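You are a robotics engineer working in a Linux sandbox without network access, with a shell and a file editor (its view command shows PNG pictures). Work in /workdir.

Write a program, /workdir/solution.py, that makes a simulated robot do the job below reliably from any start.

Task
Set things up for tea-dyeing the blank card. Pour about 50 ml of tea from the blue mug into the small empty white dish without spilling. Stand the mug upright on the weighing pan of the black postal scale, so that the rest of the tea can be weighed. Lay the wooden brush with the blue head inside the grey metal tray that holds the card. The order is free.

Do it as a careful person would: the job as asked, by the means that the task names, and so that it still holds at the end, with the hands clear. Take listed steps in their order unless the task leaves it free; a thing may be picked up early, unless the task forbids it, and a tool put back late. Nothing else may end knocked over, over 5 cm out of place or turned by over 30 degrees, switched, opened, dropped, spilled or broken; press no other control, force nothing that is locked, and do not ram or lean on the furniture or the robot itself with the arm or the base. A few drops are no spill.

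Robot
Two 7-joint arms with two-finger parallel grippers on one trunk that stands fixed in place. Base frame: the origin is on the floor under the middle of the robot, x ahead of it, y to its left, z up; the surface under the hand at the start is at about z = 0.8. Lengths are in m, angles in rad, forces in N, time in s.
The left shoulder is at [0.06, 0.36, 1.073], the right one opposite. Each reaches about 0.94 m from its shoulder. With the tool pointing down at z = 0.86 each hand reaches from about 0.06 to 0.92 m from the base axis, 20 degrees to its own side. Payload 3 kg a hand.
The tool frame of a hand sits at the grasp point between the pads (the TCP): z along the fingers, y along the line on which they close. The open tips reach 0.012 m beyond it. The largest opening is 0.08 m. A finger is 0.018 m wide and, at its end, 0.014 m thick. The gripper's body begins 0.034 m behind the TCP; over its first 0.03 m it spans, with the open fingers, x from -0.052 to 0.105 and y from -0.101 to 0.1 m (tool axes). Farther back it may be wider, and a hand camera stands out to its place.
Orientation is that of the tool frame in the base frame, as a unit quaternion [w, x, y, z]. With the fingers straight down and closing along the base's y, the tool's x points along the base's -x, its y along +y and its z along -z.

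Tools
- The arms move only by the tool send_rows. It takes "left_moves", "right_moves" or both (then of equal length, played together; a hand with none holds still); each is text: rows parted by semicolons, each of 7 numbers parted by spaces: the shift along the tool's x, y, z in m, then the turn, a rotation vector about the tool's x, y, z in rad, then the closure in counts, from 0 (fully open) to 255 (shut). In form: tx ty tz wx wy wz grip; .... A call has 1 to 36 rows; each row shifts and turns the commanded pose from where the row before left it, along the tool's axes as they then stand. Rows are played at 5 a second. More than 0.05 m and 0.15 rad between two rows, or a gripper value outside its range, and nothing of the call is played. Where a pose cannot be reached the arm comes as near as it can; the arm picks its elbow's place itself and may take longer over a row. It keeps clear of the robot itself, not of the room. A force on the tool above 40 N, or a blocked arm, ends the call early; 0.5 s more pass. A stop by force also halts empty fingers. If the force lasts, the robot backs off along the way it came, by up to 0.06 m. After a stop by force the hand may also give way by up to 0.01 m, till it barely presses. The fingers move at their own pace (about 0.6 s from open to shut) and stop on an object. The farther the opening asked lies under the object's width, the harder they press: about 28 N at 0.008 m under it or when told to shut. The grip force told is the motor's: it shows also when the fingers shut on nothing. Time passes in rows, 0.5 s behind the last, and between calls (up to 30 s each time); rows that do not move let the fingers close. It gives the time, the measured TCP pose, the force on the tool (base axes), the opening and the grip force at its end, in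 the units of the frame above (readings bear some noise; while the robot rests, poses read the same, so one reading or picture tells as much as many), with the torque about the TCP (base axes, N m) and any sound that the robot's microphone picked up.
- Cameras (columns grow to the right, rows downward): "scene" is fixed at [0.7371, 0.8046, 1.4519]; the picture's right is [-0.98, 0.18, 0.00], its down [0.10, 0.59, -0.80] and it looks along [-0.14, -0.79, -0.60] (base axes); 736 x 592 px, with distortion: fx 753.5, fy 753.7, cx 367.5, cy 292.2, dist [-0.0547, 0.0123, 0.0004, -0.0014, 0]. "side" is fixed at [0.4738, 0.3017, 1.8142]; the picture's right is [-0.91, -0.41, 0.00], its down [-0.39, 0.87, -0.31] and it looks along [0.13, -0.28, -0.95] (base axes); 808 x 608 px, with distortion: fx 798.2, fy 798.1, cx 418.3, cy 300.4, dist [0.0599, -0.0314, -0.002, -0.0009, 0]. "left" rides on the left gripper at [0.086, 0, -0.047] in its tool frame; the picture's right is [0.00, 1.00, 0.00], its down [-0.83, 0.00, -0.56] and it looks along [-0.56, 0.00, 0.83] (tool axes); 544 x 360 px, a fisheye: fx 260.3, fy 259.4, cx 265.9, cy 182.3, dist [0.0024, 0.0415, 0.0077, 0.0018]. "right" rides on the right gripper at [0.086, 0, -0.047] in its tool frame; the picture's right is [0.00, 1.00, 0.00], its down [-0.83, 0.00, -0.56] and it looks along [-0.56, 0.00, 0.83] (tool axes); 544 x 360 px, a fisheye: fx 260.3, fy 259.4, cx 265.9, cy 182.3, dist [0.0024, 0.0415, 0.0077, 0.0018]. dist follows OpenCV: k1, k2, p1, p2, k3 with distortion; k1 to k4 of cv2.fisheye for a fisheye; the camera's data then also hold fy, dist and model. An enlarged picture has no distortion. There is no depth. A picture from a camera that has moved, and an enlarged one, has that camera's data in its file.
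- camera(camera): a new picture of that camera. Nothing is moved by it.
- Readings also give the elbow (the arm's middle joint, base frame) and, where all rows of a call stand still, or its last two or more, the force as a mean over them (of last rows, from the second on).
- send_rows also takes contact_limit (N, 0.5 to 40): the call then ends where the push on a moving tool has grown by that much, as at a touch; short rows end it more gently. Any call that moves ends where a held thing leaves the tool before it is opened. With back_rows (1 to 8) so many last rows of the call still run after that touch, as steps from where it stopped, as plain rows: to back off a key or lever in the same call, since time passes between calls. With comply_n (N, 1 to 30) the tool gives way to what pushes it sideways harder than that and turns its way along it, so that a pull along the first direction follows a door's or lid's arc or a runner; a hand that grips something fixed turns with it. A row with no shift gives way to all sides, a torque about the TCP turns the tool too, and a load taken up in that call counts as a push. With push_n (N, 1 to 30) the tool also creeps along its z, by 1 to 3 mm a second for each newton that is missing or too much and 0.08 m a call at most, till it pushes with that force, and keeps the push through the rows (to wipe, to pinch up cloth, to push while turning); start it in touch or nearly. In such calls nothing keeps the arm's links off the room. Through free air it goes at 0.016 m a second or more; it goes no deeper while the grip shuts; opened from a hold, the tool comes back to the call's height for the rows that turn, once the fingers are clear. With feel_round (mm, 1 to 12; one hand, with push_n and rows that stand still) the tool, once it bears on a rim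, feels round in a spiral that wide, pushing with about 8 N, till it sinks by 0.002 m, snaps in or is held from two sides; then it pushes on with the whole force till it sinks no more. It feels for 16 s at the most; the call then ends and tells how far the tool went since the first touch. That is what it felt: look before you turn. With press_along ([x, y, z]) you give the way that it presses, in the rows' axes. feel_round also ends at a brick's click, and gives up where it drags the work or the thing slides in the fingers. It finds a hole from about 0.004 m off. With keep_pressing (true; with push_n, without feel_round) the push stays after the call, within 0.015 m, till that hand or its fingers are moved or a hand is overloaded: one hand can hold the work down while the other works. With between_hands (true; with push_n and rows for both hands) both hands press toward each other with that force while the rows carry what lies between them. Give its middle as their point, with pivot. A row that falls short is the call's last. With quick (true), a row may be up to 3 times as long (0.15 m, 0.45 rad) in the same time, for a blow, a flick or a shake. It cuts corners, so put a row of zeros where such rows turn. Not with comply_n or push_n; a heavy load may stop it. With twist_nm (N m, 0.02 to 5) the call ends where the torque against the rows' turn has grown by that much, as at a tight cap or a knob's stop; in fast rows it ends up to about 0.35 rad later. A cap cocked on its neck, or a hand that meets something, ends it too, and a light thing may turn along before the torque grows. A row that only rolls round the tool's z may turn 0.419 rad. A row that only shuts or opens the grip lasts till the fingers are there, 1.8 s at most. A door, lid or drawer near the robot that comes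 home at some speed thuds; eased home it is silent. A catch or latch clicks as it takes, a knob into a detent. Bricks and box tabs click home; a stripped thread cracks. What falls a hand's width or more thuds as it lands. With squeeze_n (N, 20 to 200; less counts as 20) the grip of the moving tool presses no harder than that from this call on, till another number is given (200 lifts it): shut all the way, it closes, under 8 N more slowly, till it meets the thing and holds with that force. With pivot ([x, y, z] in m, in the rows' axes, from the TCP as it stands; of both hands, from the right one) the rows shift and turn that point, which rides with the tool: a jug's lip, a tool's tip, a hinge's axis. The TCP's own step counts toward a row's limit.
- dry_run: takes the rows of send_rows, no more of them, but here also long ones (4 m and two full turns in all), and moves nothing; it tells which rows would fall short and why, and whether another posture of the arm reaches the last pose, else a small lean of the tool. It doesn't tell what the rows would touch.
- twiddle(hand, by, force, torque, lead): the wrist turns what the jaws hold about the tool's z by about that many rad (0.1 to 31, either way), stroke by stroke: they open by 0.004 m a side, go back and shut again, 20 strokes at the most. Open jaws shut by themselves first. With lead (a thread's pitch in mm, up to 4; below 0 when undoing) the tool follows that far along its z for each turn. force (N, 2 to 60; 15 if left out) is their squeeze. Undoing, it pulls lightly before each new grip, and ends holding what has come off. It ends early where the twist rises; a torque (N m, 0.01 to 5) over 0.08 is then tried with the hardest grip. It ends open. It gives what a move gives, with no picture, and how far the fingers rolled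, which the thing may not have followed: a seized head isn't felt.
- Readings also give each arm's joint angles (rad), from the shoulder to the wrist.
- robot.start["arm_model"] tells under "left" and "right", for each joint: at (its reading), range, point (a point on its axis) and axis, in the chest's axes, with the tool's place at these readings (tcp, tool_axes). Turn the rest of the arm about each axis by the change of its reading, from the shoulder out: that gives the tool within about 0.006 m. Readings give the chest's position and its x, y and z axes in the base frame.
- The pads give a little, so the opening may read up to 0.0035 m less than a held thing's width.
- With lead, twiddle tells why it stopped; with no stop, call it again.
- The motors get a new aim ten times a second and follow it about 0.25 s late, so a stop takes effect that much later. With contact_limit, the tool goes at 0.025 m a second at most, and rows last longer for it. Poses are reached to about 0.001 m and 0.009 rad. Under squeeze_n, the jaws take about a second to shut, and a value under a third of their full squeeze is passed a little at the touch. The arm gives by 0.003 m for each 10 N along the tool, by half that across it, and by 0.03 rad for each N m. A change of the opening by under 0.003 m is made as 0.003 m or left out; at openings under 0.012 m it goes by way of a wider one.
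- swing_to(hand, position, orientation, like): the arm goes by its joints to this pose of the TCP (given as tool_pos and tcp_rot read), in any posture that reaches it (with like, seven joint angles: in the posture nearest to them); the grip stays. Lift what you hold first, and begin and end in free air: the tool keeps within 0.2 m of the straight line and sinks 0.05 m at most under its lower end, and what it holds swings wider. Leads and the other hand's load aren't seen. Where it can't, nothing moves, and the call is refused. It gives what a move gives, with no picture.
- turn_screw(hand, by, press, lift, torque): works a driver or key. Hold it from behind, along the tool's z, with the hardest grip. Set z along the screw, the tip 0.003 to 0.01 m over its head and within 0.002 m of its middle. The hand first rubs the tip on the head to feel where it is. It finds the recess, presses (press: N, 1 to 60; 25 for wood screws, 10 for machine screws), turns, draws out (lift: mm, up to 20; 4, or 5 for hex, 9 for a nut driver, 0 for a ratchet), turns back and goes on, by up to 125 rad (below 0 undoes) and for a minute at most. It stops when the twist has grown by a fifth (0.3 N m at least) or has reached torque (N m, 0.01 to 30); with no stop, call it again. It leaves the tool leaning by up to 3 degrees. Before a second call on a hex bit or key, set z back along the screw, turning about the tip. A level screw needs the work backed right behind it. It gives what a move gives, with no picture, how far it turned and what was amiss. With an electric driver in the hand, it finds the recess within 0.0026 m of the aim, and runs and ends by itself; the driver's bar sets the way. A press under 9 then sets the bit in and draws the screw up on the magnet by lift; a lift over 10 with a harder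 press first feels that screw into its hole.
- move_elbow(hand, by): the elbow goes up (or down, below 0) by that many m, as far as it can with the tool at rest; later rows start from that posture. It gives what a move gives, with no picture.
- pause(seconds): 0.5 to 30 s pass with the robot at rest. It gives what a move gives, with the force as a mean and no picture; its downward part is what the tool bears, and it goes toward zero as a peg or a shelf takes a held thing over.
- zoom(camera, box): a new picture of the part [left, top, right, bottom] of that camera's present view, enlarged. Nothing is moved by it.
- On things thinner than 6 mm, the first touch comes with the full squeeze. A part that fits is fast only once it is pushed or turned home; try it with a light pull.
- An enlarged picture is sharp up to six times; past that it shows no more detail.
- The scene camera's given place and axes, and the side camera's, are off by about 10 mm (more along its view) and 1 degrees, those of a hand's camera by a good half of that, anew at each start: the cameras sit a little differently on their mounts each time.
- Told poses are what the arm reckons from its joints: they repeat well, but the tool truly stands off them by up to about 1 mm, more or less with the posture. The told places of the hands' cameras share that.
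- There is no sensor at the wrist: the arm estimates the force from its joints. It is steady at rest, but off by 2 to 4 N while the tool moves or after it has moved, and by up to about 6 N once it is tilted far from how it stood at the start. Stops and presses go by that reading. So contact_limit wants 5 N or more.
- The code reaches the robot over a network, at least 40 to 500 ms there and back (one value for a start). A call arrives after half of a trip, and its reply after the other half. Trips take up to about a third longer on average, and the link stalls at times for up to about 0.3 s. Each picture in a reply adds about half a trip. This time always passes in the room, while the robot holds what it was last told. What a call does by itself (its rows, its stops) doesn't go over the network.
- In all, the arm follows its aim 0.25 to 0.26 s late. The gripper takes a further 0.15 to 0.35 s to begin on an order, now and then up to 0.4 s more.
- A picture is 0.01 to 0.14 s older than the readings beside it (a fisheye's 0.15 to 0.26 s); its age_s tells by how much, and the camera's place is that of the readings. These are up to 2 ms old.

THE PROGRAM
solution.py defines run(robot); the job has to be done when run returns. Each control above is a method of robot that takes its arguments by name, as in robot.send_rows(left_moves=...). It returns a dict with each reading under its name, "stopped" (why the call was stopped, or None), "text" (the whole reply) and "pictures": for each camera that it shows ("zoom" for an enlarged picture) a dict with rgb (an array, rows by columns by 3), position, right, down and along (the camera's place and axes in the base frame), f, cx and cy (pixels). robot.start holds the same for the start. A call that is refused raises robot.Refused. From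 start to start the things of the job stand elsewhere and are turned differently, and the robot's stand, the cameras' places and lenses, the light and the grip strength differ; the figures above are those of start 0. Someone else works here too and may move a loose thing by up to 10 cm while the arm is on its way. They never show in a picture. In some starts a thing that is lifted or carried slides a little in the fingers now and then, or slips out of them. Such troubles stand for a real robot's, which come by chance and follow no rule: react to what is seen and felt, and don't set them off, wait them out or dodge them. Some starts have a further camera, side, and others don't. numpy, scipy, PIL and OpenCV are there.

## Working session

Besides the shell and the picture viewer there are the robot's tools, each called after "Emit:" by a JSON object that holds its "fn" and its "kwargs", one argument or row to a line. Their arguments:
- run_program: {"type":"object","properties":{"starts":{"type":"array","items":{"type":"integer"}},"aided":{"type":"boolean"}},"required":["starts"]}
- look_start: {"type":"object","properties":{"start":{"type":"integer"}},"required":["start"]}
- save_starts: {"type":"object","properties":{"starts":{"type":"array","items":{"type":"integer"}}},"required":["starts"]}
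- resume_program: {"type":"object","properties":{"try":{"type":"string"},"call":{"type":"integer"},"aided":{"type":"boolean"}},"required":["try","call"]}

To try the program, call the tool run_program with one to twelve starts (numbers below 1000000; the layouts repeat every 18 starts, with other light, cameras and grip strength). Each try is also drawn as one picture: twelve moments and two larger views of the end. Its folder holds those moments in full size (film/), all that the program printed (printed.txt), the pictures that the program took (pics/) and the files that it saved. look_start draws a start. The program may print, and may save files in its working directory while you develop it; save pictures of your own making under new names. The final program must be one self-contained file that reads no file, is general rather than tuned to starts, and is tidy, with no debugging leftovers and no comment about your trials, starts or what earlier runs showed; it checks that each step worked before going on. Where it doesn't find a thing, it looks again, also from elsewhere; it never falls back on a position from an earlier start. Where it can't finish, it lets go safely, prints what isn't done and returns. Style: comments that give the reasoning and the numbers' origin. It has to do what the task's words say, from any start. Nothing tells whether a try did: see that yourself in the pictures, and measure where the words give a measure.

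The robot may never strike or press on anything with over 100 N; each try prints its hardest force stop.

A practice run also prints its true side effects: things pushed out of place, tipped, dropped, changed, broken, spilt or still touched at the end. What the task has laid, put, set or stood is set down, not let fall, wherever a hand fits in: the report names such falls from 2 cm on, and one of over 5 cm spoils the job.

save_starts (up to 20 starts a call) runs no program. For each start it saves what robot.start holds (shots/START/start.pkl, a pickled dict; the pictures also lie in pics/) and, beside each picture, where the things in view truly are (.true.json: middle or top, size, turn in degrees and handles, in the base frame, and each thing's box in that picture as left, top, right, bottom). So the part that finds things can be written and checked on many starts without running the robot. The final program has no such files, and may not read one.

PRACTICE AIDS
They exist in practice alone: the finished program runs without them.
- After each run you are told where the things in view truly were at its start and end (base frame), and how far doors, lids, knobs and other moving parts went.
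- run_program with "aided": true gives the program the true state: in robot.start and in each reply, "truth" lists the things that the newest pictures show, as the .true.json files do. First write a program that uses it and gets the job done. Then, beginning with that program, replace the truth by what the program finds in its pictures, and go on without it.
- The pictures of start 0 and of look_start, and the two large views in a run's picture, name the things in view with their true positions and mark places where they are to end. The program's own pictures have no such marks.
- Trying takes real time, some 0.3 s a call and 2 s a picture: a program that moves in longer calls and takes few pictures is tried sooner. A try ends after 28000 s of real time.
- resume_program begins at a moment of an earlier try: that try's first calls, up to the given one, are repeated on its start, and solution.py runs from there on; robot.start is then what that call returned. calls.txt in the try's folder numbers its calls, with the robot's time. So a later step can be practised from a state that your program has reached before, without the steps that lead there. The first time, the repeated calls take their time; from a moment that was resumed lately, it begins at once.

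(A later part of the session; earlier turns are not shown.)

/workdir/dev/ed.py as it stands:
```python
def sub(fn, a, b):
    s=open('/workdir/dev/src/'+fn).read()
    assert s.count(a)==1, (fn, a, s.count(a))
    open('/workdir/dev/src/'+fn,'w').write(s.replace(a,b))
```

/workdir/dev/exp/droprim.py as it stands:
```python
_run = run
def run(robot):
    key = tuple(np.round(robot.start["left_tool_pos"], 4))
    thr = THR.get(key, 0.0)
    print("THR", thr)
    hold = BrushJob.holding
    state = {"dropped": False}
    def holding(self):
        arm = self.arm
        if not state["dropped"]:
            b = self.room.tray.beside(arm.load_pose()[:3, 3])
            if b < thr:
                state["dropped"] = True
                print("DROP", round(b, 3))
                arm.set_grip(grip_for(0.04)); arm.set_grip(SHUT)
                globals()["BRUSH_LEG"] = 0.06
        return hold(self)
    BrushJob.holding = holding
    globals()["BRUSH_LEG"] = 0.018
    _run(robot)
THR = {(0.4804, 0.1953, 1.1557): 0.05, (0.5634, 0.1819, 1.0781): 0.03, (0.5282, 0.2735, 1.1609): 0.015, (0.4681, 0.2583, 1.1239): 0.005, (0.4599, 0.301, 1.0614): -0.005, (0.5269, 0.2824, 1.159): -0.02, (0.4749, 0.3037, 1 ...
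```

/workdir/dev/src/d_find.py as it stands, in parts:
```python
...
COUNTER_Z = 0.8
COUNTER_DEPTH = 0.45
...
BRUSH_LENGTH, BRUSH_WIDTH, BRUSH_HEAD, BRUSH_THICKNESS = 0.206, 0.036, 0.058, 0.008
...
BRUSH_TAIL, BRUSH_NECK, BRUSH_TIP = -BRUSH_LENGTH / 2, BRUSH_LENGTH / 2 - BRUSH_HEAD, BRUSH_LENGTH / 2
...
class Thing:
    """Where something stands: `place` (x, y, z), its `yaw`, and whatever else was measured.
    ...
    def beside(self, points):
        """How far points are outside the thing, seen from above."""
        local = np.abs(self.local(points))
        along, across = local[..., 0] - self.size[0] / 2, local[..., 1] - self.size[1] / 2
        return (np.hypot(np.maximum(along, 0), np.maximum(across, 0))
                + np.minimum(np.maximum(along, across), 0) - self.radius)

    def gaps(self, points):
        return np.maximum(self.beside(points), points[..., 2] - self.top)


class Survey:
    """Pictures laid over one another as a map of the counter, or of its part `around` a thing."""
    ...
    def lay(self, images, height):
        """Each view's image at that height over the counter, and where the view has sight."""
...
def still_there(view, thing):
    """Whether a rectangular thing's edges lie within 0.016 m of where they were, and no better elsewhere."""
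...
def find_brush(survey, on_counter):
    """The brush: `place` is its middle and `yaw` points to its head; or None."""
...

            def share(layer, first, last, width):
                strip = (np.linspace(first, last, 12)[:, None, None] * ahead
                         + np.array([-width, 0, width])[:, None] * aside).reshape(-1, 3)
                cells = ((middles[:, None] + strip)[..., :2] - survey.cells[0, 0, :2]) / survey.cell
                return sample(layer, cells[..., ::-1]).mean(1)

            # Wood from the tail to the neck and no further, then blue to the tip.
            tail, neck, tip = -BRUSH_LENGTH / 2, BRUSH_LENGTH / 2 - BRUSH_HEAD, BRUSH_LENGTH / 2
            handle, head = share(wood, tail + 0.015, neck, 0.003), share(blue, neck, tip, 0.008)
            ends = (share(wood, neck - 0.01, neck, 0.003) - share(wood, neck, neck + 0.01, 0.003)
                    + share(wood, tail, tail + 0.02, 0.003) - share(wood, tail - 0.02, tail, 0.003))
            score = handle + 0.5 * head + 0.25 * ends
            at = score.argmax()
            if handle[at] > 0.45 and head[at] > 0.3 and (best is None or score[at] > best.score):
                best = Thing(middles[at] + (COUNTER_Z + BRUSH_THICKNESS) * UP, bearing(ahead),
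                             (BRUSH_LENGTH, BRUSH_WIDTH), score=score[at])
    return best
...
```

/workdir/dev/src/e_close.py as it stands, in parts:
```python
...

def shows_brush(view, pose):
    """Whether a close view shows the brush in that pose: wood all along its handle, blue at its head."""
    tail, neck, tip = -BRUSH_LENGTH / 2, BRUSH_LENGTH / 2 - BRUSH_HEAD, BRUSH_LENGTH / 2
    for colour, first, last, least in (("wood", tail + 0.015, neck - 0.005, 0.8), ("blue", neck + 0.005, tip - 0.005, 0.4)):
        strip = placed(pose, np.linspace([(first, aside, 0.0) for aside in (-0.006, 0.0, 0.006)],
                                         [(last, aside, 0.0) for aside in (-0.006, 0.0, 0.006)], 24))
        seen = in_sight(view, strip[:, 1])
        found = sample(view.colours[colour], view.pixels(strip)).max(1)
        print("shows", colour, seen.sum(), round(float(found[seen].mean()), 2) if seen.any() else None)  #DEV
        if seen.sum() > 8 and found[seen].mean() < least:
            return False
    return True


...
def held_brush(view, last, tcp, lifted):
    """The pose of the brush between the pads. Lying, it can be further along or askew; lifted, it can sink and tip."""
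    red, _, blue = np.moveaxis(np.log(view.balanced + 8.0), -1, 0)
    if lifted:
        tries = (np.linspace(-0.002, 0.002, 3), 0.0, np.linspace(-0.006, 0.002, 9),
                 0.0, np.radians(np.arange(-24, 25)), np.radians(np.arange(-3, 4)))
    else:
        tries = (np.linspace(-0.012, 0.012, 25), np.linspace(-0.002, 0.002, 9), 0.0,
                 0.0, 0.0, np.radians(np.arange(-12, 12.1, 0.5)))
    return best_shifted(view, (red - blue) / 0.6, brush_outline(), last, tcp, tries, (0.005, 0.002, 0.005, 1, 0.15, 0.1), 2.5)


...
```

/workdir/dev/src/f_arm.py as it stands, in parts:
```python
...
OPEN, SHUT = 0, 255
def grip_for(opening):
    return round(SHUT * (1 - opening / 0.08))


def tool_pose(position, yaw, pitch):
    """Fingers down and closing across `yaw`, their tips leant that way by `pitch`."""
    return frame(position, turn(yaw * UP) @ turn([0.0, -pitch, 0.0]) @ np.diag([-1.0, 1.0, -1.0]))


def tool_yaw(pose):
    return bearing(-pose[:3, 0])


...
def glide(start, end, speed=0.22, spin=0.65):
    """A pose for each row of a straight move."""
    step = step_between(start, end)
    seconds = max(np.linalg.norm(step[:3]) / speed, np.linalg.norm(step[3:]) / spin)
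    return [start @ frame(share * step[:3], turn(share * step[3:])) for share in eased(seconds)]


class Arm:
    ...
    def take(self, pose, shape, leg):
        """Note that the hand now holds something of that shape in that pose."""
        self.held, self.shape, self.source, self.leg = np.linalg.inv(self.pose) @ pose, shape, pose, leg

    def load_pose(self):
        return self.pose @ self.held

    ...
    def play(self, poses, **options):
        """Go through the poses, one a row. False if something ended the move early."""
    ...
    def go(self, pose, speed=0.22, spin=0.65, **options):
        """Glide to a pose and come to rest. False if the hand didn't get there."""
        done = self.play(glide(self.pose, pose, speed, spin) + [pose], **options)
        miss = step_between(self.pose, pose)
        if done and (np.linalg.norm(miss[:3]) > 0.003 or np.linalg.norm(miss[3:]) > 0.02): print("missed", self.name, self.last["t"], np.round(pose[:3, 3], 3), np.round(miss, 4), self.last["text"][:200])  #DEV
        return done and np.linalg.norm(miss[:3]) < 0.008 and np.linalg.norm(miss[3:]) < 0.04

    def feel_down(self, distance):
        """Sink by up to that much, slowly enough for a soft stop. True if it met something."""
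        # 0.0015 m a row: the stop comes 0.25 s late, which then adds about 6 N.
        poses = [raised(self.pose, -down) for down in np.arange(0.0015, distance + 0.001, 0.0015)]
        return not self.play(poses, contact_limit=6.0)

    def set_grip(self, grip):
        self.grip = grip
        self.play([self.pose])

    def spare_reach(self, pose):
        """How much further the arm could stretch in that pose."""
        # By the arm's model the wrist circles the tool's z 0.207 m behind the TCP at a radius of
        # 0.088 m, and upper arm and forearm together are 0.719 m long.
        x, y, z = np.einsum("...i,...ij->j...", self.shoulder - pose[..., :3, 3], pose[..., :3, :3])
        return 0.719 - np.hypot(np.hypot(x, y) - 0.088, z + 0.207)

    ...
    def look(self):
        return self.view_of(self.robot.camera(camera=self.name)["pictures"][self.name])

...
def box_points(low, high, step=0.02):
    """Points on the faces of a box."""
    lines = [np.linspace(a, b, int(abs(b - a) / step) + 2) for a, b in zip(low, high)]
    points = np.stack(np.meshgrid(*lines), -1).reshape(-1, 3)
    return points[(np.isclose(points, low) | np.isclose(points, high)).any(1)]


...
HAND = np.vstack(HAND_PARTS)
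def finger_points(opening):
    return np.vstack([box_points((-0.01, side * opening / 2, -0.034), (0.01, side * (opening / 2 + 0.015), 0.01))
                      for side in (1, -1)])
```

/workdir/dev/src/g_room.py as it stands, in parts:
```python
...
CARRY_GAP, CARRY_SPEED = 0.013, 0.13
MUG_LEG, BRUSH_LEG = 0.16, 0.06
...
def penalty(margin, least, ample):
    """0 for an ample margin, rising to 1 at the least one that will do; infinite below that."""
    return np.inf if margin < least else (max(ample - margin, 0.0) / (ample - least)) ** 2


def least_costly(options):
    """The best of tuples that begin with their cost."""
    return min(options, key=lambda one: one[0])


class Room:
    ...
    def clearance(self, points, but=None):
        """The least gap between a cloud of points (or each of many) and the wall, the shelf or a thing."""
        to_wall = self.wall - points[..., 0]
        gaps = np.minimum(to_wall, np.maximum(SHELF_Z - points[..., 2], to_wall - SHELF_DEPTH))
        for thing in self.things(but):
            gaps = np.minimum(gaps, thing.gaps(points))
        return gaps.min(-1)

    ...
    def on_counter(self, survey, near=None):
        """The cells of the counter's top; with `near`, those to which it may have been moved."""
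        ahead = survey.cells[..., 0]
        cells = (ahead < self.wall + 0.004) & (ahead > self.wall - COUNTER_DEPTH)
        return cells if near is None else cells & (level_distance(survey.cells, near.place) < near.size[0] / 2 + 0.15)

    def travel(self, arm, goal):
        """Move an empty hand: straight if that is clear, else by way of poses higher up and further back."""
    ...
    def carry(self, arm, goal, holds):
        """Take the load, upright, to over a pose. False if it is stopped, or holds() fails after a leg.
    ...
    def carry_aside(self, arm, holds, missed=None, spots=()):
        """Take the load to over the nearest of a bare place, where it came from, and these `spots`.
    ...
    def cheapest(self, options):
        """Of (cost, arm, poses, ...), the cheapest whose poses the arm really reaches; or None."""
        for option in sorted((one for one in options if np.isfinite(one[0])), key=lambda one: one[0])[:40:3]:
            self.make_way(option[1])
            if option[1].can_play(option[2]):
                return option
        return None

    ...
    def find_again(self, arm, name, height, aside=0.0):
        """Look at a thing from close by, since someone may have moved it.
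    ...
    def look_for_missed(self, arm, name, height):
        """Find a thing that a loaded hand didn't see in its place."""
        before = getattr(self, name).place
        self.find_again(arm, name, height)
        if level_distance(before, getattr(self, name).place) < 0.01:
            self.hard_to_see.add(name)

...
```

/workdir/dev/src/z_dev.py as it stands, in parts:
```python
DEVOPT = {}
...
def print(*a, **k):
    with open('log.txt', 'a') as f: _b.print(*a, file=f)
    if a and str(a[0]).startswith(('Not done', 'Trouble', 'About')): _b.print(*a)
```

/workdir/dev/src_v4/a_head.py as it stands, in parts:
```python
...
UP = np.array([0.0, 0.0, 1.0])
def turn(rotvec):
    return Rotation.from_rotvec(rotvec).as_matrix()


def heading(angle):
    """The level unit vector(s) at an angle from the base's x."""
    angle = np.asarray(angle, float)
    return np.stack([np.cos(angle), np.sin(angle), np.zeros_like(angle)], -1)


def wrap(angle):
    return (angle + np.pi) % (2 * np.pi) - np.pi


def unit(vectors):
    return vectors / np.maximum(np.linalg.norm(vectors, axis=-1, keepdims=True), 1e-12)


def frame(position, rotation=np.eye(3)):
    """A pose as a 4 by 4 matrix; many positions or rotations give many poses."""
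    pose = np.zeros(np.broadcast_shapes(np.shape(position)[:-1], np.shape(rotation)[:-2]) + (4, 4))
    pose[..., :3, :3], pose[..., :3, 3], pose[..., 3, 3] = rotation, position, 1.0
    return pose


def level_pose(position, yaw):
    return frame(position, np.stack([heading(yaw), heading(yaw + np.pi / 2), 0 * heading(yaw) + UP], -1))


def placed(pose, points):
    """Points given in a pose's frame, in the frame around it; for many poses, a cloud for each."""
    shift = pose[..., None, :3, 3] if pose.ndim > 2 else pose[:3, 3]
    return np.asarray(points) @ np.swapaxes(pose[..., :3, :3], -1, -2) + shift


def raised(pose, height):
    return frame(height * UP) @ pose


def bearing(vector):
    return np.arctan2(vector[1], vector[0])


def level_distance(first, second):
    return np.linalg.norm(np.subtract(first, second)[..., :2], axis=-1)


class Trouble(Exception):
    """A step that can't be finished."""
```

```bash
cd /workdir/dev && cat > src/i_brush.py <<'E'
# ------------------------------------------------------------------ the brush

TRAY_FLOOR = 0.002
HANDLE_WIDTH = 0.02
# The brush in its own frame: origin on top of its middle, x toward the head.
BRUSH = np.vstack([box_points((BRUSH_TAIL, -HANDLE_WIDTH / 2, -BRUSH_THICKNESS), (BRUSH_NECK, HANDLE_WIDTH / 2, 0.0), 0.03),
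                   box_points((BRUSH_NECK, -BRUSH_WIDTH / 2, -BRUSH_THICKNESS), (BRUSH_TIP, BRUSH_WIDTH / 2, 0.003), 0.03)])
# The brush can tip between the pads, and a low end would drag the tray along by its rim. So it is
# carried as if it hung 0.009 m lower than it does.
SAGGING_BRUSH = BRUSH - 0.009 * UP


class BrushJob:
    """Lays the brush in the tray, taking it by the handle and carrying it low."""

    def __init__(self, room):
        self.room = room
        self.arm = None
        self.view = None        # the last picture of the held brush

    def room_in_tray(self, lying):
        """The least distance from the brush to the outside of the tray's rim."""
        return -self.room.tray.beside(placed(lying, BRUSH)).max()

    def how_it_lies(self, arm, view):
        """The pose of the brush that this view has just shown.

        After a slip it may rest on something, such as the tray's rim. Where that could be, a second
        view from beside the first tells how high it lies.
        """
        room, brush = self.room, self.room.brush
        if self.room_in_tray(brush.pose()) > 0.012 or room.clearance(placed(brush.pose(), BRUSH), brush) > 0.006:
            return brush.pose()
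        body, options = np.vstack([HAND, finger_points(arm.width)]), []
        for aside in (-0.12, 0.12, -0.08, 0.08):
            pose = frame(aside * heading(brush.yaw + np.pi / 2)) @ arm.pose
            cost = (pose[0, 3] - 10 * abs(aside) + penalty(arm.spare_reach(pose), 0.005, 0.03)
                    + penalty(room.clearance(placed(pose, body)), 0.012, 0.035))
            options.append((cost, arm, [pose]))
        best = room.cheapest(options)
        if best is None or not room.travel(arm, best[2][0]):
            return brush.pose()
        second = arm.look()
        survey = Survey([second], brush)
        again = find_brush(survey, room.on_counter(survey, brush))
        if again is None or level_distance(again.place, brush.place) > 0.035:
            return brush.pose()
        lying = brush_in_space((view, second), (brush, again))
        print("space", np.round(lying[:3, 3], 4), round(np.degrees(bearing(lying[:3, 0]))), "ends", np.round((placed(lying, [(BRUSH_TAIL, 0, 0), (BRUSH_TIP, 0, 0)])[:, 2] - 0.808) * 1000))  #DEV
        brush.place, brush.yaw, brush.top = lying[:3, 3].copy(), bearing(lying[:3, 0]), placed(lying, BRUSH)[:, 2].max()
        return lying

    def laying_options(self, arm, held):
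        """Ways to lay the brush, as (cost, arm, tool pose). Aslant, it has the most room all round."""
        tray, options, tool = self.room.tray, [], np.linalg.inv(held)
        middle = (*tray.place[:2], COUNTER_Z + TRAY_FLOOR + BRUSH_THICKNESS)
        for yaw in tray.yaw + np.radians([half + skew for half in (0, 180) for skew in (-35, -25, -12, 0, 12, 25, 35)]):
            lying = level_pose(middle, yaw)
            pose = lying @ tool
            cost = (penalty(self.room_in_tray(lying), 0.012, 0.024) + 0.3 * abs(tool_yaw(pose))
                    + penalty(np.radians(88) - abs(tool_yaw(pose)), 0.0, 0.3) + penalty(arm.spare_reach(pose), 0.01, 0.03))
            if np.isfinite(cost):
                cost += penalty(self.room.clearance(placed(pose, HAND), self.room.brush), 0.003, 0.015)
            options.append((cost, arm, [pose]))
        return options

    def plan_grasp(self, lying):
        """The arm, its tool pose and opening, and the brush's pose in the tool once the fingers shut; or None.

        Where the wall or the reach forbids gripping square across the handle, the fingers come
        down a little askew and swing the brush into line as they shut.
        """
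        room, brush, options = self.room, self.room.brush, []
        in_tray = room.tray.beside(brush.place) < 0
        head = Thing(placed(lying, [(BRUSH_NECK + BRUSH_TIP) / 2, 0, 0]), brush.yaw, (BRUSH_HEAD, BRUSH_WIDTH))
        for arm, flip, along, pitch in itertools.product(
                room.arms, (0.0, np.pi), (0.025, 0.005, -0.015, -0.04, -0.07), (0.0, 0.1, 0.2, 0.3, 0.4)):
            # The fingertips' lowest corner is level with the handle's underside.
            tcp = (along, 0.0, 0.0125 * np.cos(pitch) + 0.009 * np.sin(pitch) - BRUSH_THICKNESS)
            laying = None
            for skew in np.radians([0, -10, 10, -20, 20]):
                grasp = lying @ tool_pose(tcp, flip + skew, pitch)
                cost = (level_distance(arm.pose[:3, 3], brush.place) + abs(skew) + 0.5 * pitch + 3 * abs(along + 0.01)
                        + 0.1 * abs(tool_yaw(grasp)) + penalty(np.radians(88) - abs(tool_yaw(grasp)), 0.0, 0.3)
                        + penalty(arm.spare_reach(raised(grasp, 0.08)), 0.003, 0.02))
                if not np.isfinite(cost):
                    continue
                held = np.linalg.inv(tool_pose(tcp, flip, pitch))
                laying = laying or least_costly(self.laying_options(arm, held))
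                opening = 0.022 + (HANDLE_WIDTH + 0.018 * abs(np.sin(skew))) / np.cos(skew)
                hand, fingers = placed(grasp, HAND), placed(grasp, finger_points(opening))
                cost += laying[0] + penalty(room.clearance(hand, brush), 0.003, 0.02)
                cost += penalty(head.gaps(fingers).min(), 0.005, 0.008) + penalty(hand[:, 2].min() - COUNTER_Z, 0.008, 0.012)
                if np.isfinite(cost):
                    # Both fingers are outside the tray, above its rim, or inside it.
                    inside = -0.006 - room.tray.beside(fingers).max()
                    cost += penalty(max(room.clearance(fingers, brush), inside), -0.002, 0.008)
                    if skew and not in_tray:
                        cost += penalty(room.clearance(placed(grasp @ held, BRUSH), brush), 0.002, 0.01)
                options.append((cost, arm, [raised(grasp, 0.08), grasp, *laying[2]], opening, held))
        best = room.cheapest(options)
        if best is None:
            return None
        print("grasp", best[1].name, round(best[0], 2), np.round(best[2][1][:3, 3], 3), "yaw", round(np.degrees(tool_yaw(best[2][1]))), "pitch", round(np.arccos(min(1, -best[2][1][2, 2])), 2), round(best[3], 3), "along", np.round(np.linalg.inv(best[4])[0, 3], 3))  #DEV
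        return best[1], best[2][1], best[3], best[4]

    def plan_slide(self, lying):
        """A shift that takes the brush to where a hand has room round it, and the arm and tool pose for that."""
        room, brush, options = self.room, self.room.brush, []
        points = placed(lying, BRUSH)
        square = tool_pose(brush.place, wrap(2 * brush.yaw) / 2, 0.0)
        hand = placed(square, np.vstack([HAND, finger_points(0.045)]))
        least = min(room.clearance(points, brush), 0.006) - 0.002

        def worth(shift):
            way = room.clearance(points + np.linspace(0, shift, 6)[:, None], brush).min()
            on_top = points[:, 0].min() + shift[0] > room.wall - COUNTER_DEPTH + 0.03
            return way > least and on_top, min(room.clearance(hand + shift, brush), 0.015) - 0.1 * np.linalg.norm(shift)

        shift = max((far * heading(angle) for far in (0.03, 0.06, 0.09) for angle in np.radians(np.arange(0, 360, 20))),
                    key=worth)
        # The fingers slip more easily on the head, but its side stands further off a wall.
        spots = {(along, 0.0, 0.0): 3 * abs(along) for along in (-0.07, -0.035, 0.0, 0.025)}
        spots.update({(0.052, aside, 0.003): 1.5 for aside in (-0.01, 0.01)})
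        for arm, spot, yaw, pitch in itertools.product(room.arms, spots, np.radians(np.arange(-80, 81, 20)),
                                                       (0.1, 0.25, 0.4, 0.55)):
            # The fingertips bear with their lower edge, which is 0.009 m off the middle.
            touch = tool_pose(placed(lying, spot), yaw, pitch) @ frame((-0.009, 0.0, -0.0125))
            poses = np.array([touch, frame(shift / 2) @ touch, frame(shift) @ touch])
            cost = (pitch + 0.2 * abs(yaw) + spots[spot] + penalty(arm.spare_reach(poses).min(), 0.005, 0.03)
                    + penalty(room.clearance(placed(poses, HAND), brush).min(), 0.001, 0.02))
            options.append((cost, arm, [raised(touch, 0.04), *poses]))
        best = room.cheapest(options) if worth(shift)[0] else None
        if best is None:
            raise Trouble("neither hand can take hold of the brush")
        print("slide", best[1].name, round(best[0], 2), np.round(shift, 3), np.round(best[2][1][:3, 3], 3), "yaw", round(np.degrees(tool_yaw(best[2][1]))), "pitch", round(np.arccos(min(1, -best[2][1][2, 2])), 2))  #DEV
        return shift, best[1], best[2][1]

    def slide_clear(self, lying):
        """Draw the brush away from what hems it in, under the shut fingertips."""
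        shift, arm, touch = self.plan_slide(lying)
        arm.grip = SHUT
        if (self.room.travel(arm, raised(touch, 0.04)) and arm.go(raised(touch, 0.008), contact_limit=8.0)
                and arm.feel_down(0.015)):
            # The arm's give makes 5 to 10 N of 0.0035 m; the rubber pads then hold better than the counter.
            pressed = raised(arm.pose, -0.0035)
            arm.play([pressed, pressed] + glide(pressed, frame(shift) @ pressed, 0.04), contact_limit=22.0)
            print("slid", np.round(arm.pose[:3, 3] - touch[:3, 3], 4), arm.last[arm.name + "_wrist_force"])  #DEV
            self.room.brush.place += shift
        arm.go(raised(arm.pose, 0.05), speed=0.1)
        arm.set_grip(OPEN)

    def in_fingers(self):
        return 0.007 < self.arm.width < 0.028

    def holding(self):
        """Whether the brush is still in the fingers. If it has tipped between them, that is noted in its shape."""
        arm = self.arm
        if self.in_fingers():
            self.view = arm.look()
            seen = held_brush(self.view, arm.load_pose(), arm.pose[:3, 3], True)
            arm.shape = [placed(np.linalg.inv(arm.load_pose()) @ seen, BRUSH), SAGGING_BRUSH]
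            print("  hangs", arm.last["t"], np.round(DEVOPT["fit"][0][:3] * 1000), np.round(np.degrees(DEVOPT["fit"][0][4:])), round(DEVOPT["fit"][1], 2), round((arm.shape[0][:, 2].min() + BRUSH_THICKNESS) * 1000), arm.width)  #DEV
        return self.in_fingers()

    def straddle(self, grasp, opening):
        """Lower the open fingers beside the handle. False if they meet something too high up.

        The handle is only 0.007 m thick, so the fingertips feel for the top that it lies on. Where
        it lies higher they stop a little under it, and above the tray's rim if that is between them.
        """
        arm, tray, reach = self.arm, self.room.tray, opening / 2 + 0.014
        tips = placed(grasp, box_points((-0.009, -reach, 0.0125), (0.009, reach, 0.0125), 0.01))
        across_rim = tray.beside(tips).min() < 0 and tray.beside(tips).max() > -0.004
        further = min(0.006, tips[:, 2].min() - tray.top - 0.001) if across_rim else 0.006
        if arm.go(raised(grasp, 0.008), contact_limit=8.0) and arm.feel_down(0.008 + further):
            arm.go(raised(arm.pose, 0.001))
        print("touch", np.round(arm.pose[:3, 3] - grasp[:3, 3], 4), round(further, 4), arm.last[arm.name + "_wrist_force"])  #DEV
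        return arm.pose[2, 3] < grasp[2, 3] + 0.006

    def pick_up(self):
        """True once the brush is in the hand, a little above where it lay."""
        room = self.room
        nearest = min(room.arms, key=lambda one: level_distance(one.shoulder, room.brush.place))
        view = room.find_again(nearest, "brush", 0.19)
        if view is None:
            return False
        lying = self.how_it_lies(nearest, view)
        plan = self.plan_grasp(lying)
        if plan is None:
            self.slide_clear(lying)
            return False
        arm, grasp, opening, held = plan
        self.arm, arm.grip = arm, grip_for(opening)
        if not room.travel(arm, raised(grasp, 0.04)):
            return False
        if not (shows_brush(arm.look(), lying) or "brush" in room.hard_to_see):
            room.look_for_missed(arm, "brush", 0.19)
            return False
        if self.straddle(grasp, opening):
            arm.set_grip(SHUT)
            print("shut", arm.width)  #DEV
            if self.in_fingers():
                arm.take(held_brush(arm.look(), arm.pose @ held, arm.pose[:3, 3], False), [SAGGING_BRUSH], BRUSH_LEG)
                print("  lies", np.round(DEVOPT["fit"][0][:3] * 1000, 1), np.round(np.degrees(DEVOPT["fit"][0][5]), 1), round(DEVOPT["fit"][1], 2))  #DEV
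                room.brush = None
                return arm.go(raised(arm.pose, CARRY_GAP), speed=0.05) and self.in_fingers()
        arm.set_grip(grip_for(opening))
        arm.go(raised(grasp, 0.08))
        arm.set_grip(OPEN)
        return False

    def take_to_tray(self):
        """Carry the brush to over the tray. False if it has to be put down elsewhere first."""
        room, arm = self.room, self.arm
        best = room.cheapest(self.laying_options(arm, arm.held))
        if best is None or not room.carry(arm, best[2][0] @ arm.held, self.holding):
            return False
        if still_there(self.view, room.tray) or "tray" in room.hard_to_see:
            return True
        self.let_go(room.tray)
        room.look_for_missed(arm, "tray", 0.27)
        return False

    def lay_down(self):
        """Feel for what lies under the brush, and let go."""
        room, arm = self.room, self.arm
        if self.in_fingers():
            arm.feel_down(0.07)
        print("lay", np.round(arm.pose[:3, 3], 4), arm.width, arm.last[arm.name + "_wrist_force"])  #DEV
        lying, arm.held = arm.load_pose(), None
        room.brush = Thing((*lying[:2, 3], COUNTER_Z + BRUSH_THICKNESS), bearing(lying[:3, 0]), (BRUSH_LENGTH, BRUSH_WIDTH))
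        # Off the card by a hair first, or the opening fingers would drag it.
        arm.go(raised(arm.pose, 0.001))
        arm.set_grip(grip_for(0.035))
        arm.go(raised(arm.pose, 0.06), speed=0.1)
        arm.set_grip(OPEN)

    def let_go(self, missed=None):
        if self.arm is not None and self.arm.held is not None:
            self.room.carry_aside(self.arm, self.holding, missed)
            self.lay_down()

    def look_into_tray(self):
        room = self.room
        view, brush = room.find_again(self.arm, "tray", 0.27), None
        if view is not None:
            survey = Survey([view], room.brush)
            brush = find_brush(survey, room.on_counter(survey))
        if brush is None:
            room.survey("brush", "tray")
        else:
            room.brush = brush
            if not self.undone():
                self.how_it_lies(self.arm, view)
        print("laid", np.round(room.brush.place, 4), round(np.degrees(room.brush.yaw)), round(self.room_in_tray(room.brush.pose()), 4))  #DEV

    def undone(self):
        """What is left to do, by what was last seen. The tray's rim is 0.002 m thick."""
        room = self.room
        laid = room.brush and room.tray and self.room_in_tray(room.brush.pose()) > 0.002
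        return [] if laid else ["the brush is not in the tray"]

    def do(self):
        room = self.room
        if room.brush is None or room.tray is None:
            room.survey("brush", "tray")
        for _ in range(8):
            if self.arm is not None and room.tray.beside(room.brush.place) < BRUSH_LENGTH / 2:
                self.look_into_tray()
                if not self.undone():
                    return
            if self.pick_up() and self.take_to_tray():
                self.lay_down()
            self.let_go()

E
python3 - <<'E'
from ed import sub
sub('e_close.py','''def shows_brush(view, pose):
    """Whether a close view shows the brush in that pose: wood all along its handle, blue at its head."""
    tail, neck, tip = -BRUSH_LENGTH / 2, BRUSH_LENGTH / 2 - BRUSH_HEAD, BRUSH_LENGTH / 2
    for colour, first, last, least in (("wood", tail + 0.015, neck - 0.005, 0.8), ("blue", neck + 0.005, tip - 0.005, 0.4)):
''','''def brush_in_space(views, sightings):
    """The brush's pose, from where it seems to lie on the counter in two views from side by side."""
    rays = np.array([unit(brush.place - view.position) for view, brush in zip(views, sightings)])
    across = np.eye(3) - rays[:, :, None] * rays[:, None]
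    middle = np.linalg.solve(across.sum(0), sum(part @ view.position for part, view in zip(across, views)))
    # Each view gives a plane that the handle lies in.
    axis = np.cross(*(np.cross(ray, heading(brush.yaw)) for ray, brush in zip(rays, sightings)))
    axis = unit(axis * (axis @ heading(sightings[0].yaw)))
    # It can't be under the counter, nor, propped on anything low, steeper than 0.3 rad.
    middle[2] = max(middle[2], COUNTER_Z + BRUSH_THICKNESS)
    steepest = min((middle[2] - COUNTER_Z - BRUSH_THICKNESS) / BRUSH_TIP, 0.3)
    return level_pose(middle, bearing(axis)) @ frame(np.zeros(3), turn([0.0, -np.clip(axis[2], -steepest, steepest), 0.0]))


def shows_brush(view, pose):
    """Whether a close view shows the brush in that pose: wood all along its handle, blue at its head."""
    for colour, first, last, least in (("wood", BRUSH_TAIL + 0.015, BRUSH_NECK - 0.005, 0.8),
                                       ("blue", BRUSH_NECK + 0.005, BRUSH_TIP - 0.005, 0.4)):
''')
sub('e_close.py','np.linspace(-0.006, 0.002, 9)','np.linspace(-0.006, 0.006, 9)')
sub('d_find.py','''            tail, neck, tip = -BRUSH_LENGTH / 2, BRUSH_LENGTH / 2 - BRUSH_HEAD, BRUSH_LENGTH / 2
''','''            tail, neck, tip = BRUSH_TAIL, BRUSH_NECK, BRUSH_TIP
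''')
E
python3 - <<'E'
s=open('exp/droprim.py').read()
s=s.replace('''    BrushJob.holding = holding
''','''    BrushJob.holding = holding
    hil = BrushJob.how_it_lies
    def how(self, arm, view):
        r = hil(self, arm, view)
        if state["dropped"] and DEVOPT.get("truth"):
            for t in robot.camera(camera=arm.name).get("truth", []):
                if "brush" in t.get("name", ""): print("TRUE", {k: v for k, v in t.items() if k != "box"})
        return r
    BrushJob.how_it_lies = how
''')
open('exp/droprim.py','w').write(s)
E
./x.sh droprim "DEVOPT.update(record=True,skip='TeaJob',truth=True)"; cat ../shots/4/pics/*right.true.json | head -c 600
```

```text
{"time_s": 0.0, "things": [{"name": "mug", "centre": [0.81, -0.167, 0.847], "size": [0.116, 0.078, 0.095], "yaw": 153.0, "tilt": 0, "foot_top_z": [0.8, 0.895], "handles": [[0.762, -0.143, 0.855]], "box": [331, 222, 394, 293]}, {"name": "dye dish", "centre": [0.53, 0.045, 0.815], "size": [0.085, 0.083, 0.03], "yaw": -90.0, "tilt": 0, "foot_top_z": [0.8, 0.83], "box": [488, 62, 545, 130]}, {"name": "postal scale pan", "top": [0.578, 0.185, 0.818], "size": [0.146, 0.14], "yaw": -90.0}, {"name": "paste brush", "centre": [0.71, -0.215, 0.806], "size": [0.206, 0.036, 0.011], "yaw": -90.0, "tilt": 0,
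```

Emit:
{"fn": "run_program", "kwargs": {
  "starts": [4,7,8,10,16],
  "aided": true
}}

```text
start 4: the program ran to its end; ended at 725 s after 456 calls; force stops 0; side effects: paste brush was let fall 2 cm into its place; picture: runs/037_start4/film.png
truly, at the start (base frame, m): mug middle [0.81, -0.167, 0.847], turned 153.0 degrees; dye dish middle [0.53, 0.045, 0.815], turned -90.0 degrees; postal scale pan top [0.578, 0.185, 0.818], turned -90.0 degrees; paste brush middle [0.71, -0.215, 0.806], turned -90.0 degrees; dyeing tray top [0.56, -0.135, 0.802], turned -90.0 degrees; spray bottle trigger middle [0.78, -0.354, 0.98], turned to -0.0 degrees (shut 0.0, open 20.0); postal scale middle [0.56, 0.185, 0.809], turned -90.0 degrees; sponge middle [0.54, -0.35, 0.816]; postal scale tare button middle [0.474, 0.13, 0.819], slid to -0.0 (shut 0.0, open 0.002); spray bottle middle [0.78, -0.385, 0.912], turned -90.0 degrees; wax pellet middle [0.579, 0.401, 0.805], turned -39.0 degrees; wax pellet middle [0.601, 0.404, 0.805], turned 29.0 degrees; dyeing tray middle [0.56, -0.135, 0.807], turned -90.0 degrees; blank dyeing card middle [0.56, -0.135, 0.802], turned -87.0 degrees; wax pellet middle [0.619, 0.406, 0.805], turned 97.0 degrees; paste tin middle [0.79, 0.265, 0.811], turned -90.0 degrees
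truly, at the end (base frame, m): mug middle [0.82, -0.166, 0.847], turned 144.0 degrees; dye dish middle [0.53, 0.045, 0.815], turned -90.0 degrees; postal scale pan top [0.578, 0.185, 0.818], turned -90.0 degrees; paste brush middle [0.664, -0.193, 0.815], turned -107.0 degrees; dyeing tray top [0.559, -0.133, 0.802], turned -90.0 degrees; bee seal die middle [0.5, 0.51, 0.844], turned -90.0 degrees; sponge middle [0.54, -0.35, 0.816]; wax pellet middle [0.581, 0.423, 0.805], turned -56.0 degrees; wax pellet middle [0.583, 0.442, 0.805], turned -73.0 degrees; wax pellet middle [0.584, 0.457, 0.805], turned -90.0 degrees; wax pellet middle [0.579, 0.401, 0.805], turned -39.0 degrees; stone tile middle [0.51, 0.62, 0.804], turned -90.0 degrees; wax pellet middle [0.597, 0.454, 0.805], turned -22.0 degrees; wax pellet middle [0.597, 0.439, 0.805], turned -5.0 degrees; wax pellet middle [0.599, 0.424, 0.805], turned 12.0 degrees; wax pellet tray middle [0.6, 0.43, 0.806], turned -90.0 degrees
truly, parts that move: spray bottle trigger turns from 0 (shut) to 20 (open) degrees: -0 at the start, -0 to -0 on the way, -0 at the end; postal scale tare button slides from 0 (shut) to 2 (open) mm: -0 at the start, -0 to -0 on the way, -0 at the end; right supply cupboard door turns from 0 (shut) to 108 (open) degrees: 0 at the start, 0 to 0 on the way, 0 at the end
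Not done: the brush is not in the tray

start 7: the program ran to its end; ended at 200 s after 122 calls; force stops 0; side effects: none; picture: runs/037_start7/film.png
truly, at the start (base frame, m): mug middle [0.782, 0.076, 0.847], turned 79.0 degrees; dye dish middle [0.554, 0.13, 0.815], turned -90.0 degrees; postal scale pan top [0.602, 0.27, 0.818], turned -90.0 degrees; paste brush middle [0.788, -0.117, 0.806], turned 120.0 degrees; dyeing tray top [0.584, -0.05, 0.802], turned -90.0 degrees; postal scale tare button middle [0.498, 0.215, 0.819], slid to -0.0 (shut 0.0, open 0.002); dyeing tray middle [0.584, -0.05, 0.807], turned -90.0 degrees; blank dyeing card middle [0.584, -0.05, 0.802], turned -87.0 degrees; postal scale middle [0.584, 0.27, 0.809], turned -90.0 degrees; spray bottle trigger middle [0.804, -0.269, 0.98], turned to -0.0 degrees (shut 0.0, open 20.0); sponge middle [0.54, -0.3, 0.816]; wax pellet middle [0.579, 0.451, 0.805], turned -39.0 degrees; wax pellet middle [0.601, 0.454, 0.805], turned 29.0 degrees; wax pellet middle [0.582, 0.473, 0.805], turned -56.0 degrees; wax pellet middle [0.619, 0.456, 0.805], turned 97.0 degrees; wax pellet middle [0.599, 0.474, 0.805], turned 12.0 degrees
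truly, at the end (base frame, m): mug middle [0.782, 0.076, 0.847], turned 79.0 degrees; dye dish middle [0.554, 0.13, 0.815], turned -90.0 degrees; postal scale pan top [0.602, 0.27, 0.818], turned -90.0 degrees; paste brush middle [0.575, -0.043, 0.808], turned 115.0 degrees; dyeing tray top [0.584, -0.05, 0.802], turned -90.0 degrees; bee seal die middle [0.5, 0.56, 0.844], turned -90.0 degrees; sponge middle [0.54, -0.3, 0.816]; wax pellet middle [0.579, 0.451, 0.805], turned -39.0 degrees; wax pellet middle [0.582, 0.473, 0.805], turned -56.0 degrees; wax pellet middle [0.583, 0.492, 0.805], turned -73.0 degrees; wax pellet middle [0.584, 0.507, 0.805], turned -90.0 degrees; wax pellet middle [0.599, 0.474, 0.805], turned 12.0 degrees; wax pellet middle [0.597, 0.489, 0.805], turned -5.0 degrees; wax pellet middle [0.601, 0.454, 0.805], turned 29.0 degrees; wax pellet middle [0.597, 0.504, 0.805], turned -22.0 degrees; wax pellet tray middle [0.6, 0.48, 0.806], turned -90.0 degrees
truly, parts that move: postal scale tare button slides from 0 (shut) to 2 (open) mm: -0 at the start, -0 to -0 on the way, -0 at the end; spray bottle trigger turns from 0 (shut) to 20 (open) degrees: -0 at the start, -0 to -0 on the way, -0 at the end; right supply cupboard door turns from 0 (shut) to 108 (open) degrees: 0 at the start, 0 to 0 on the way, 0 at the end

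start 8: the program ran to its end; ended at 103 s after 77 calls; force stops 0; side effects: none; picture: runs/037_start8/film.png
truly, at the start (base frame, m): mug middle [0.756, 0.221, 0.847], turned -22.0 degrees; dye dish middle [0.53, 0.129, 0.815], turned -90.0 degrees; postal scale pan top [0.578, 0.269, 0.818], turned -90.0 degrees; paste brush middle [0.6, -0.255, 0.806], turned 178.0 degrees; dyeing tray top [0.679, -0.058, 0.802], turned 2.0 degrees; spray bottle trigger middle [0.78, -0.27, 0.98], turned to -0.0 degrees (shut 0.0, open 20.0); postal scale tare button middle [0.474, 0.214, 0.819], slid to -0.0 (shut 0.0, open 0.002); postal scale middle [0.56, 0.269, 0.809], turned -90.0 degrees; wax pellet middle [0.579, 0.401, 0.805], turned -39.0 degrees; bee seal die middle [0.5, 0.51, 0.844], turned -90.0 degrees; wax pellet middle [0.581, 0.423, 0.805], turned -56.0 degrees; wax pellet middle [0.601, 0.404, 0.805], turned 29.0 degrees; wax pellet middle [0.599, 0.424, 0.805], turned 12.0 degrees; wax pellet middle [0.583, 0.442, 0.805], turned -73.0 degrees; wax pellet middle [0.619, 0.406, 0.805], turned 97.0 degrees; wax pellet tray middle [0.6, 0.43, 0.806], turned -90.0 degrees
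truly, at the end (base frame, m): mug middle [0.756, 0.221, 0.847], turned -22.0 degrees; dye dish middle [0.53, 0.129, 0.815], turned -90.0 degrees; postal scale pan top [0.578, 0.269, 0.818], turned -90.0 degrees; paste brush middle [0.677, -0.063, 0.808], turned 159.0 degrees; dyeing tray top [0.679, -0.058, 0.802], turned 2.0 degrees; bee seal die middle [0.5, 0.51, 0.844], turned -90.0 degrees; sponge middle [0.54, -0.35, 0.816]; wax pellet middle [0.581, 0.423, 0.805], turned -56.0 degrees; wax pellet middle [0.583, 0.442, 0.805], turned -73.0 degrees; wax pellet middle [0.584, 0.457, 0.805], turned -90.0 degrees; wax pellet middle [0.579, 0.401, 0.805], turned -39.0 degrees; stone tile middle [0.51, 0.62, 0.804], turned -90.0 degrees; wax pellet middle [0.597, 0.454, 0.805], turned -22.0 degrees; wax pellet middle [0.597, 0.439, 0.805], turned -5.0 degrees; wax pellet middle [0.599, 0.424, 0.805], turned 12.0 degrees; wax pellet tray middle [0.6, 0.43, 0.806], turned -90.0 degrees
truly, parts that move: spray bottle trigger turns from 0 (shut) to 20 (open) degrees: -0 at the start, -0 to -0 on the way, -0 at the end; postal scale tare button slides from 0 (shut) to 2 (open) mm: -0 at the start, -0 to -0 on the way, -0 at the end; right supply cupboard door turns from 0 (shut) to 108 (open) degrees: 0 at the start, 0 to 0 on the way, 0 at the end

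start 10: the program ran to its end; ended at 169 s after 109 calls; force stops 0; side effects: none; picture: runs/037_start10/film.png
truly, at the start (base frame, m): mug middle [0.707, 0.192, 0.847], turned 79.0 degrees; dye dish middle [0.48, 0.121, 0.815], turned -90.0 degrees; postal scale pan top [0.528, 0.261, 0.818], turned -90.0 degrees; paste brush middle [0.715, -0.083, 0.806], turned 108.0 degrees; dyeing tray top [0.529, -0.166, 0.802], turned -94.0 degrees; spray bottle trigger middle [0.73, -0.278, 0.98], turned to -0.0 degrees (shut 0.0, open 20.0); postal scale middle [0.51, 0.261, 0.809], turned -90.0 degrees; postal scale tare button middle [0.424, 0.206, 0.819], slid to -0.0 (shut 0.0, open 0.002); spray bottle middle [0.73, -0.309, 0.912], turned -90.0 degrees; wax pellet middle [0.529, 0.401, 0.805], turned -39.0 degrees; dyeing tray middle [0.529, -0.166, 0.807], turned -94.0 degrees; blank dyeing card middle [0.529, -0.166, 0.802], turned -91.0 degrees; wax pellet middle [0.551, 0.404, 0.805], turned 29.0 degrees; wax pellet middle [0.531, 0.423, 0.805], turned -56.0 degrees; wax pellet middle [0.569, 0.406, 0.805], turned 97.0 degrees; wax pellet middle [0.549, 0.424, 0.805], turned 12.0 degrees
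truly, at the end (base frame, m): mug middle [0.707, 0.192, 0.847], turned 79.0 degrees; dye dish middle [0.48, 0.121, 0.815], turned -90.0 degrees; postal scale pan top [0.528, 0.261, 0.818], turned -90.0 degrees; paste brush middle [0.52, -0.18, 0.808], turned -120.0 degrees; dyeing tray top [0.529, -0.167, 0.802], turned -94.0 degrees; bee seal die middle [0.45, 0.51, 0.844], turned -90.0 degrees; sponge middle [0.49, -0.35, 0.816]; wax pellet middle [0.533, 0.442, 0.805], turned -73.0 degrees; wax pellet middle [0.531, 0.423, 0.805], turned -56.0 degrees; wax pellet middle [0.534, 0.457, 0.805], turned -90.0 degrees; wax pellet middle [0.529, 0.401, 0.805], turned -39.0 degrees; wax pellet middle [0.547, 0.454, 0.805], turned -22.0 degrees; wax pellet middle [0.547, 0.439, 0.805], turned -5.0 degrees; wax pellet middle [0.549, 0.424, 0.805], turned 12.0 degrees; wax pellet tray middle [0.55, 0.43, 0.806], turned -90.0 degrees; wax pellet middle [0.551, 0.404, 0.805], turned 29.0 degrees
truly, parts that move: spray bottle trigger turns from 0 (shut) to 20 (open) degrees: -0 at the start, -0 to -0 on the way, -0 at the end; postal scale tare button slides from 0 (shut) to 2 (open) mm: -0 at the start, -0 to -0 on the way, -0 at the end; right supply cupboard door turns from 0 (shut) to 108 (open) degrees: 0 at the start, 0 to 0 on the way, 0 at the end

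start 16: the program ran to its end; ended at 132 s after 97 calls; force stops 0; side effects: none; picture: runs/037_start16/film.png
truly, at the start (base frame, m): mug middle [0.86, 0.109, 0.847], turned -168.0 degrees; dye dish middle [0.58, 0.124, 0.815], turned -90.0 degrees; postal scale pan top [0.628, 0.264, 0.818], turned -90.0 degrees; paste brush middle [0.815, -0.101, 0.806], turned -143.0 degrees; dyeing tray top [0.61, -0.056, 0.802], turned -90.0 degrees; sponge middle [0.59, -0.35, 0.816]; dyeing tray middle [0.61, -0.056, 0.807], turned -90.0 degrees; blank dyeing card middle [0.61, -0.056, 0.802], turned -87.0 degrees; postal scale middle [0.61, 0.264, 0.809], turned -90.0 degrees; wax pellet middle [0.629, 0.401, 0.805], turned -39.0 degrees; bee seal die middle [0.55, 0.51, 0.844], turned -90.0 degrees; wax pellet middle [0.651, 0.404, 0.805], turned 29.0 degrees; wax pellet middle [0.631, 0.423, 0.805], turned -56.0 degrees; wax pellet middle [0.669, 0.406, 0.805], turned 97.0 degrees; spray bottle trigger middle [0.83, -0.276, 0.98], turned to -0.0 degrees (shut 0.0, open 20.0); wax pellet middle [0.649, 0.424, 0.805], turned 12.0 degrees
truly, at the end (base frame, m): mug middle [0.86, 0.109, 0.847], turned -168.0 degrees; dye dish middle [0.58, 0.124, 0.815], turned -90.0 degrees; postal scale pan top [0.628, 0.264, 0.818], turned -90.0 degrees; paste brush middle [0.605, -0.058, 0.808], turned -116.0 degrees; dyeing tray top [0.61, -0.056, 0.802], turned -90.0 degrees; bee seal die middle [0.55, 0.51, 0.844], turned -90.0 degrees; sponge middle [0.59, -0.35, 0.816]; stone tile middle [0.56, 0.62, 0.804], turned -90.0 degrees; wax pellet middle [0.631, 0.423, 0.805], turned -56.0 degrees; wax pellet middle [0.633, 0.442, 0.805], turned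 -73.0 degrees; wax pellet middle [0.629, 0.401, 0.805], turned -39.0 degrees; wax pellet middle [0.634, 0.457, 0.805], turned -90.0 degrees; postal scale tare button middle [0.524, 0.209, 0.819], slid to -0.0 (shut 0.0, open 0.002); wax pellet middle [0.647, 0.454, 0.805], turned -22.0 degrees; wax pellet middle [0.647, 0.439, 0.805], turned -5.0 degrees; wax pellet middle [0.649, 0.424, 0.805], turned 12.0 degrees
truly, parts that move: spray bottle trigger turns from 0 (shut) to 20 (open) degrees: -0 at the start, -0 to -0 on the way, -0 at the end; postal scale tare button slides from 0 (shut) to 2 (open) mm: -0 at the start, -0 to -0 on the way, -0 at the end; right supply cupboard door turns from 0 (shut) to 108 (open) degrees: 0 at the start, 0 to 0 on the way, 0 at the end
```

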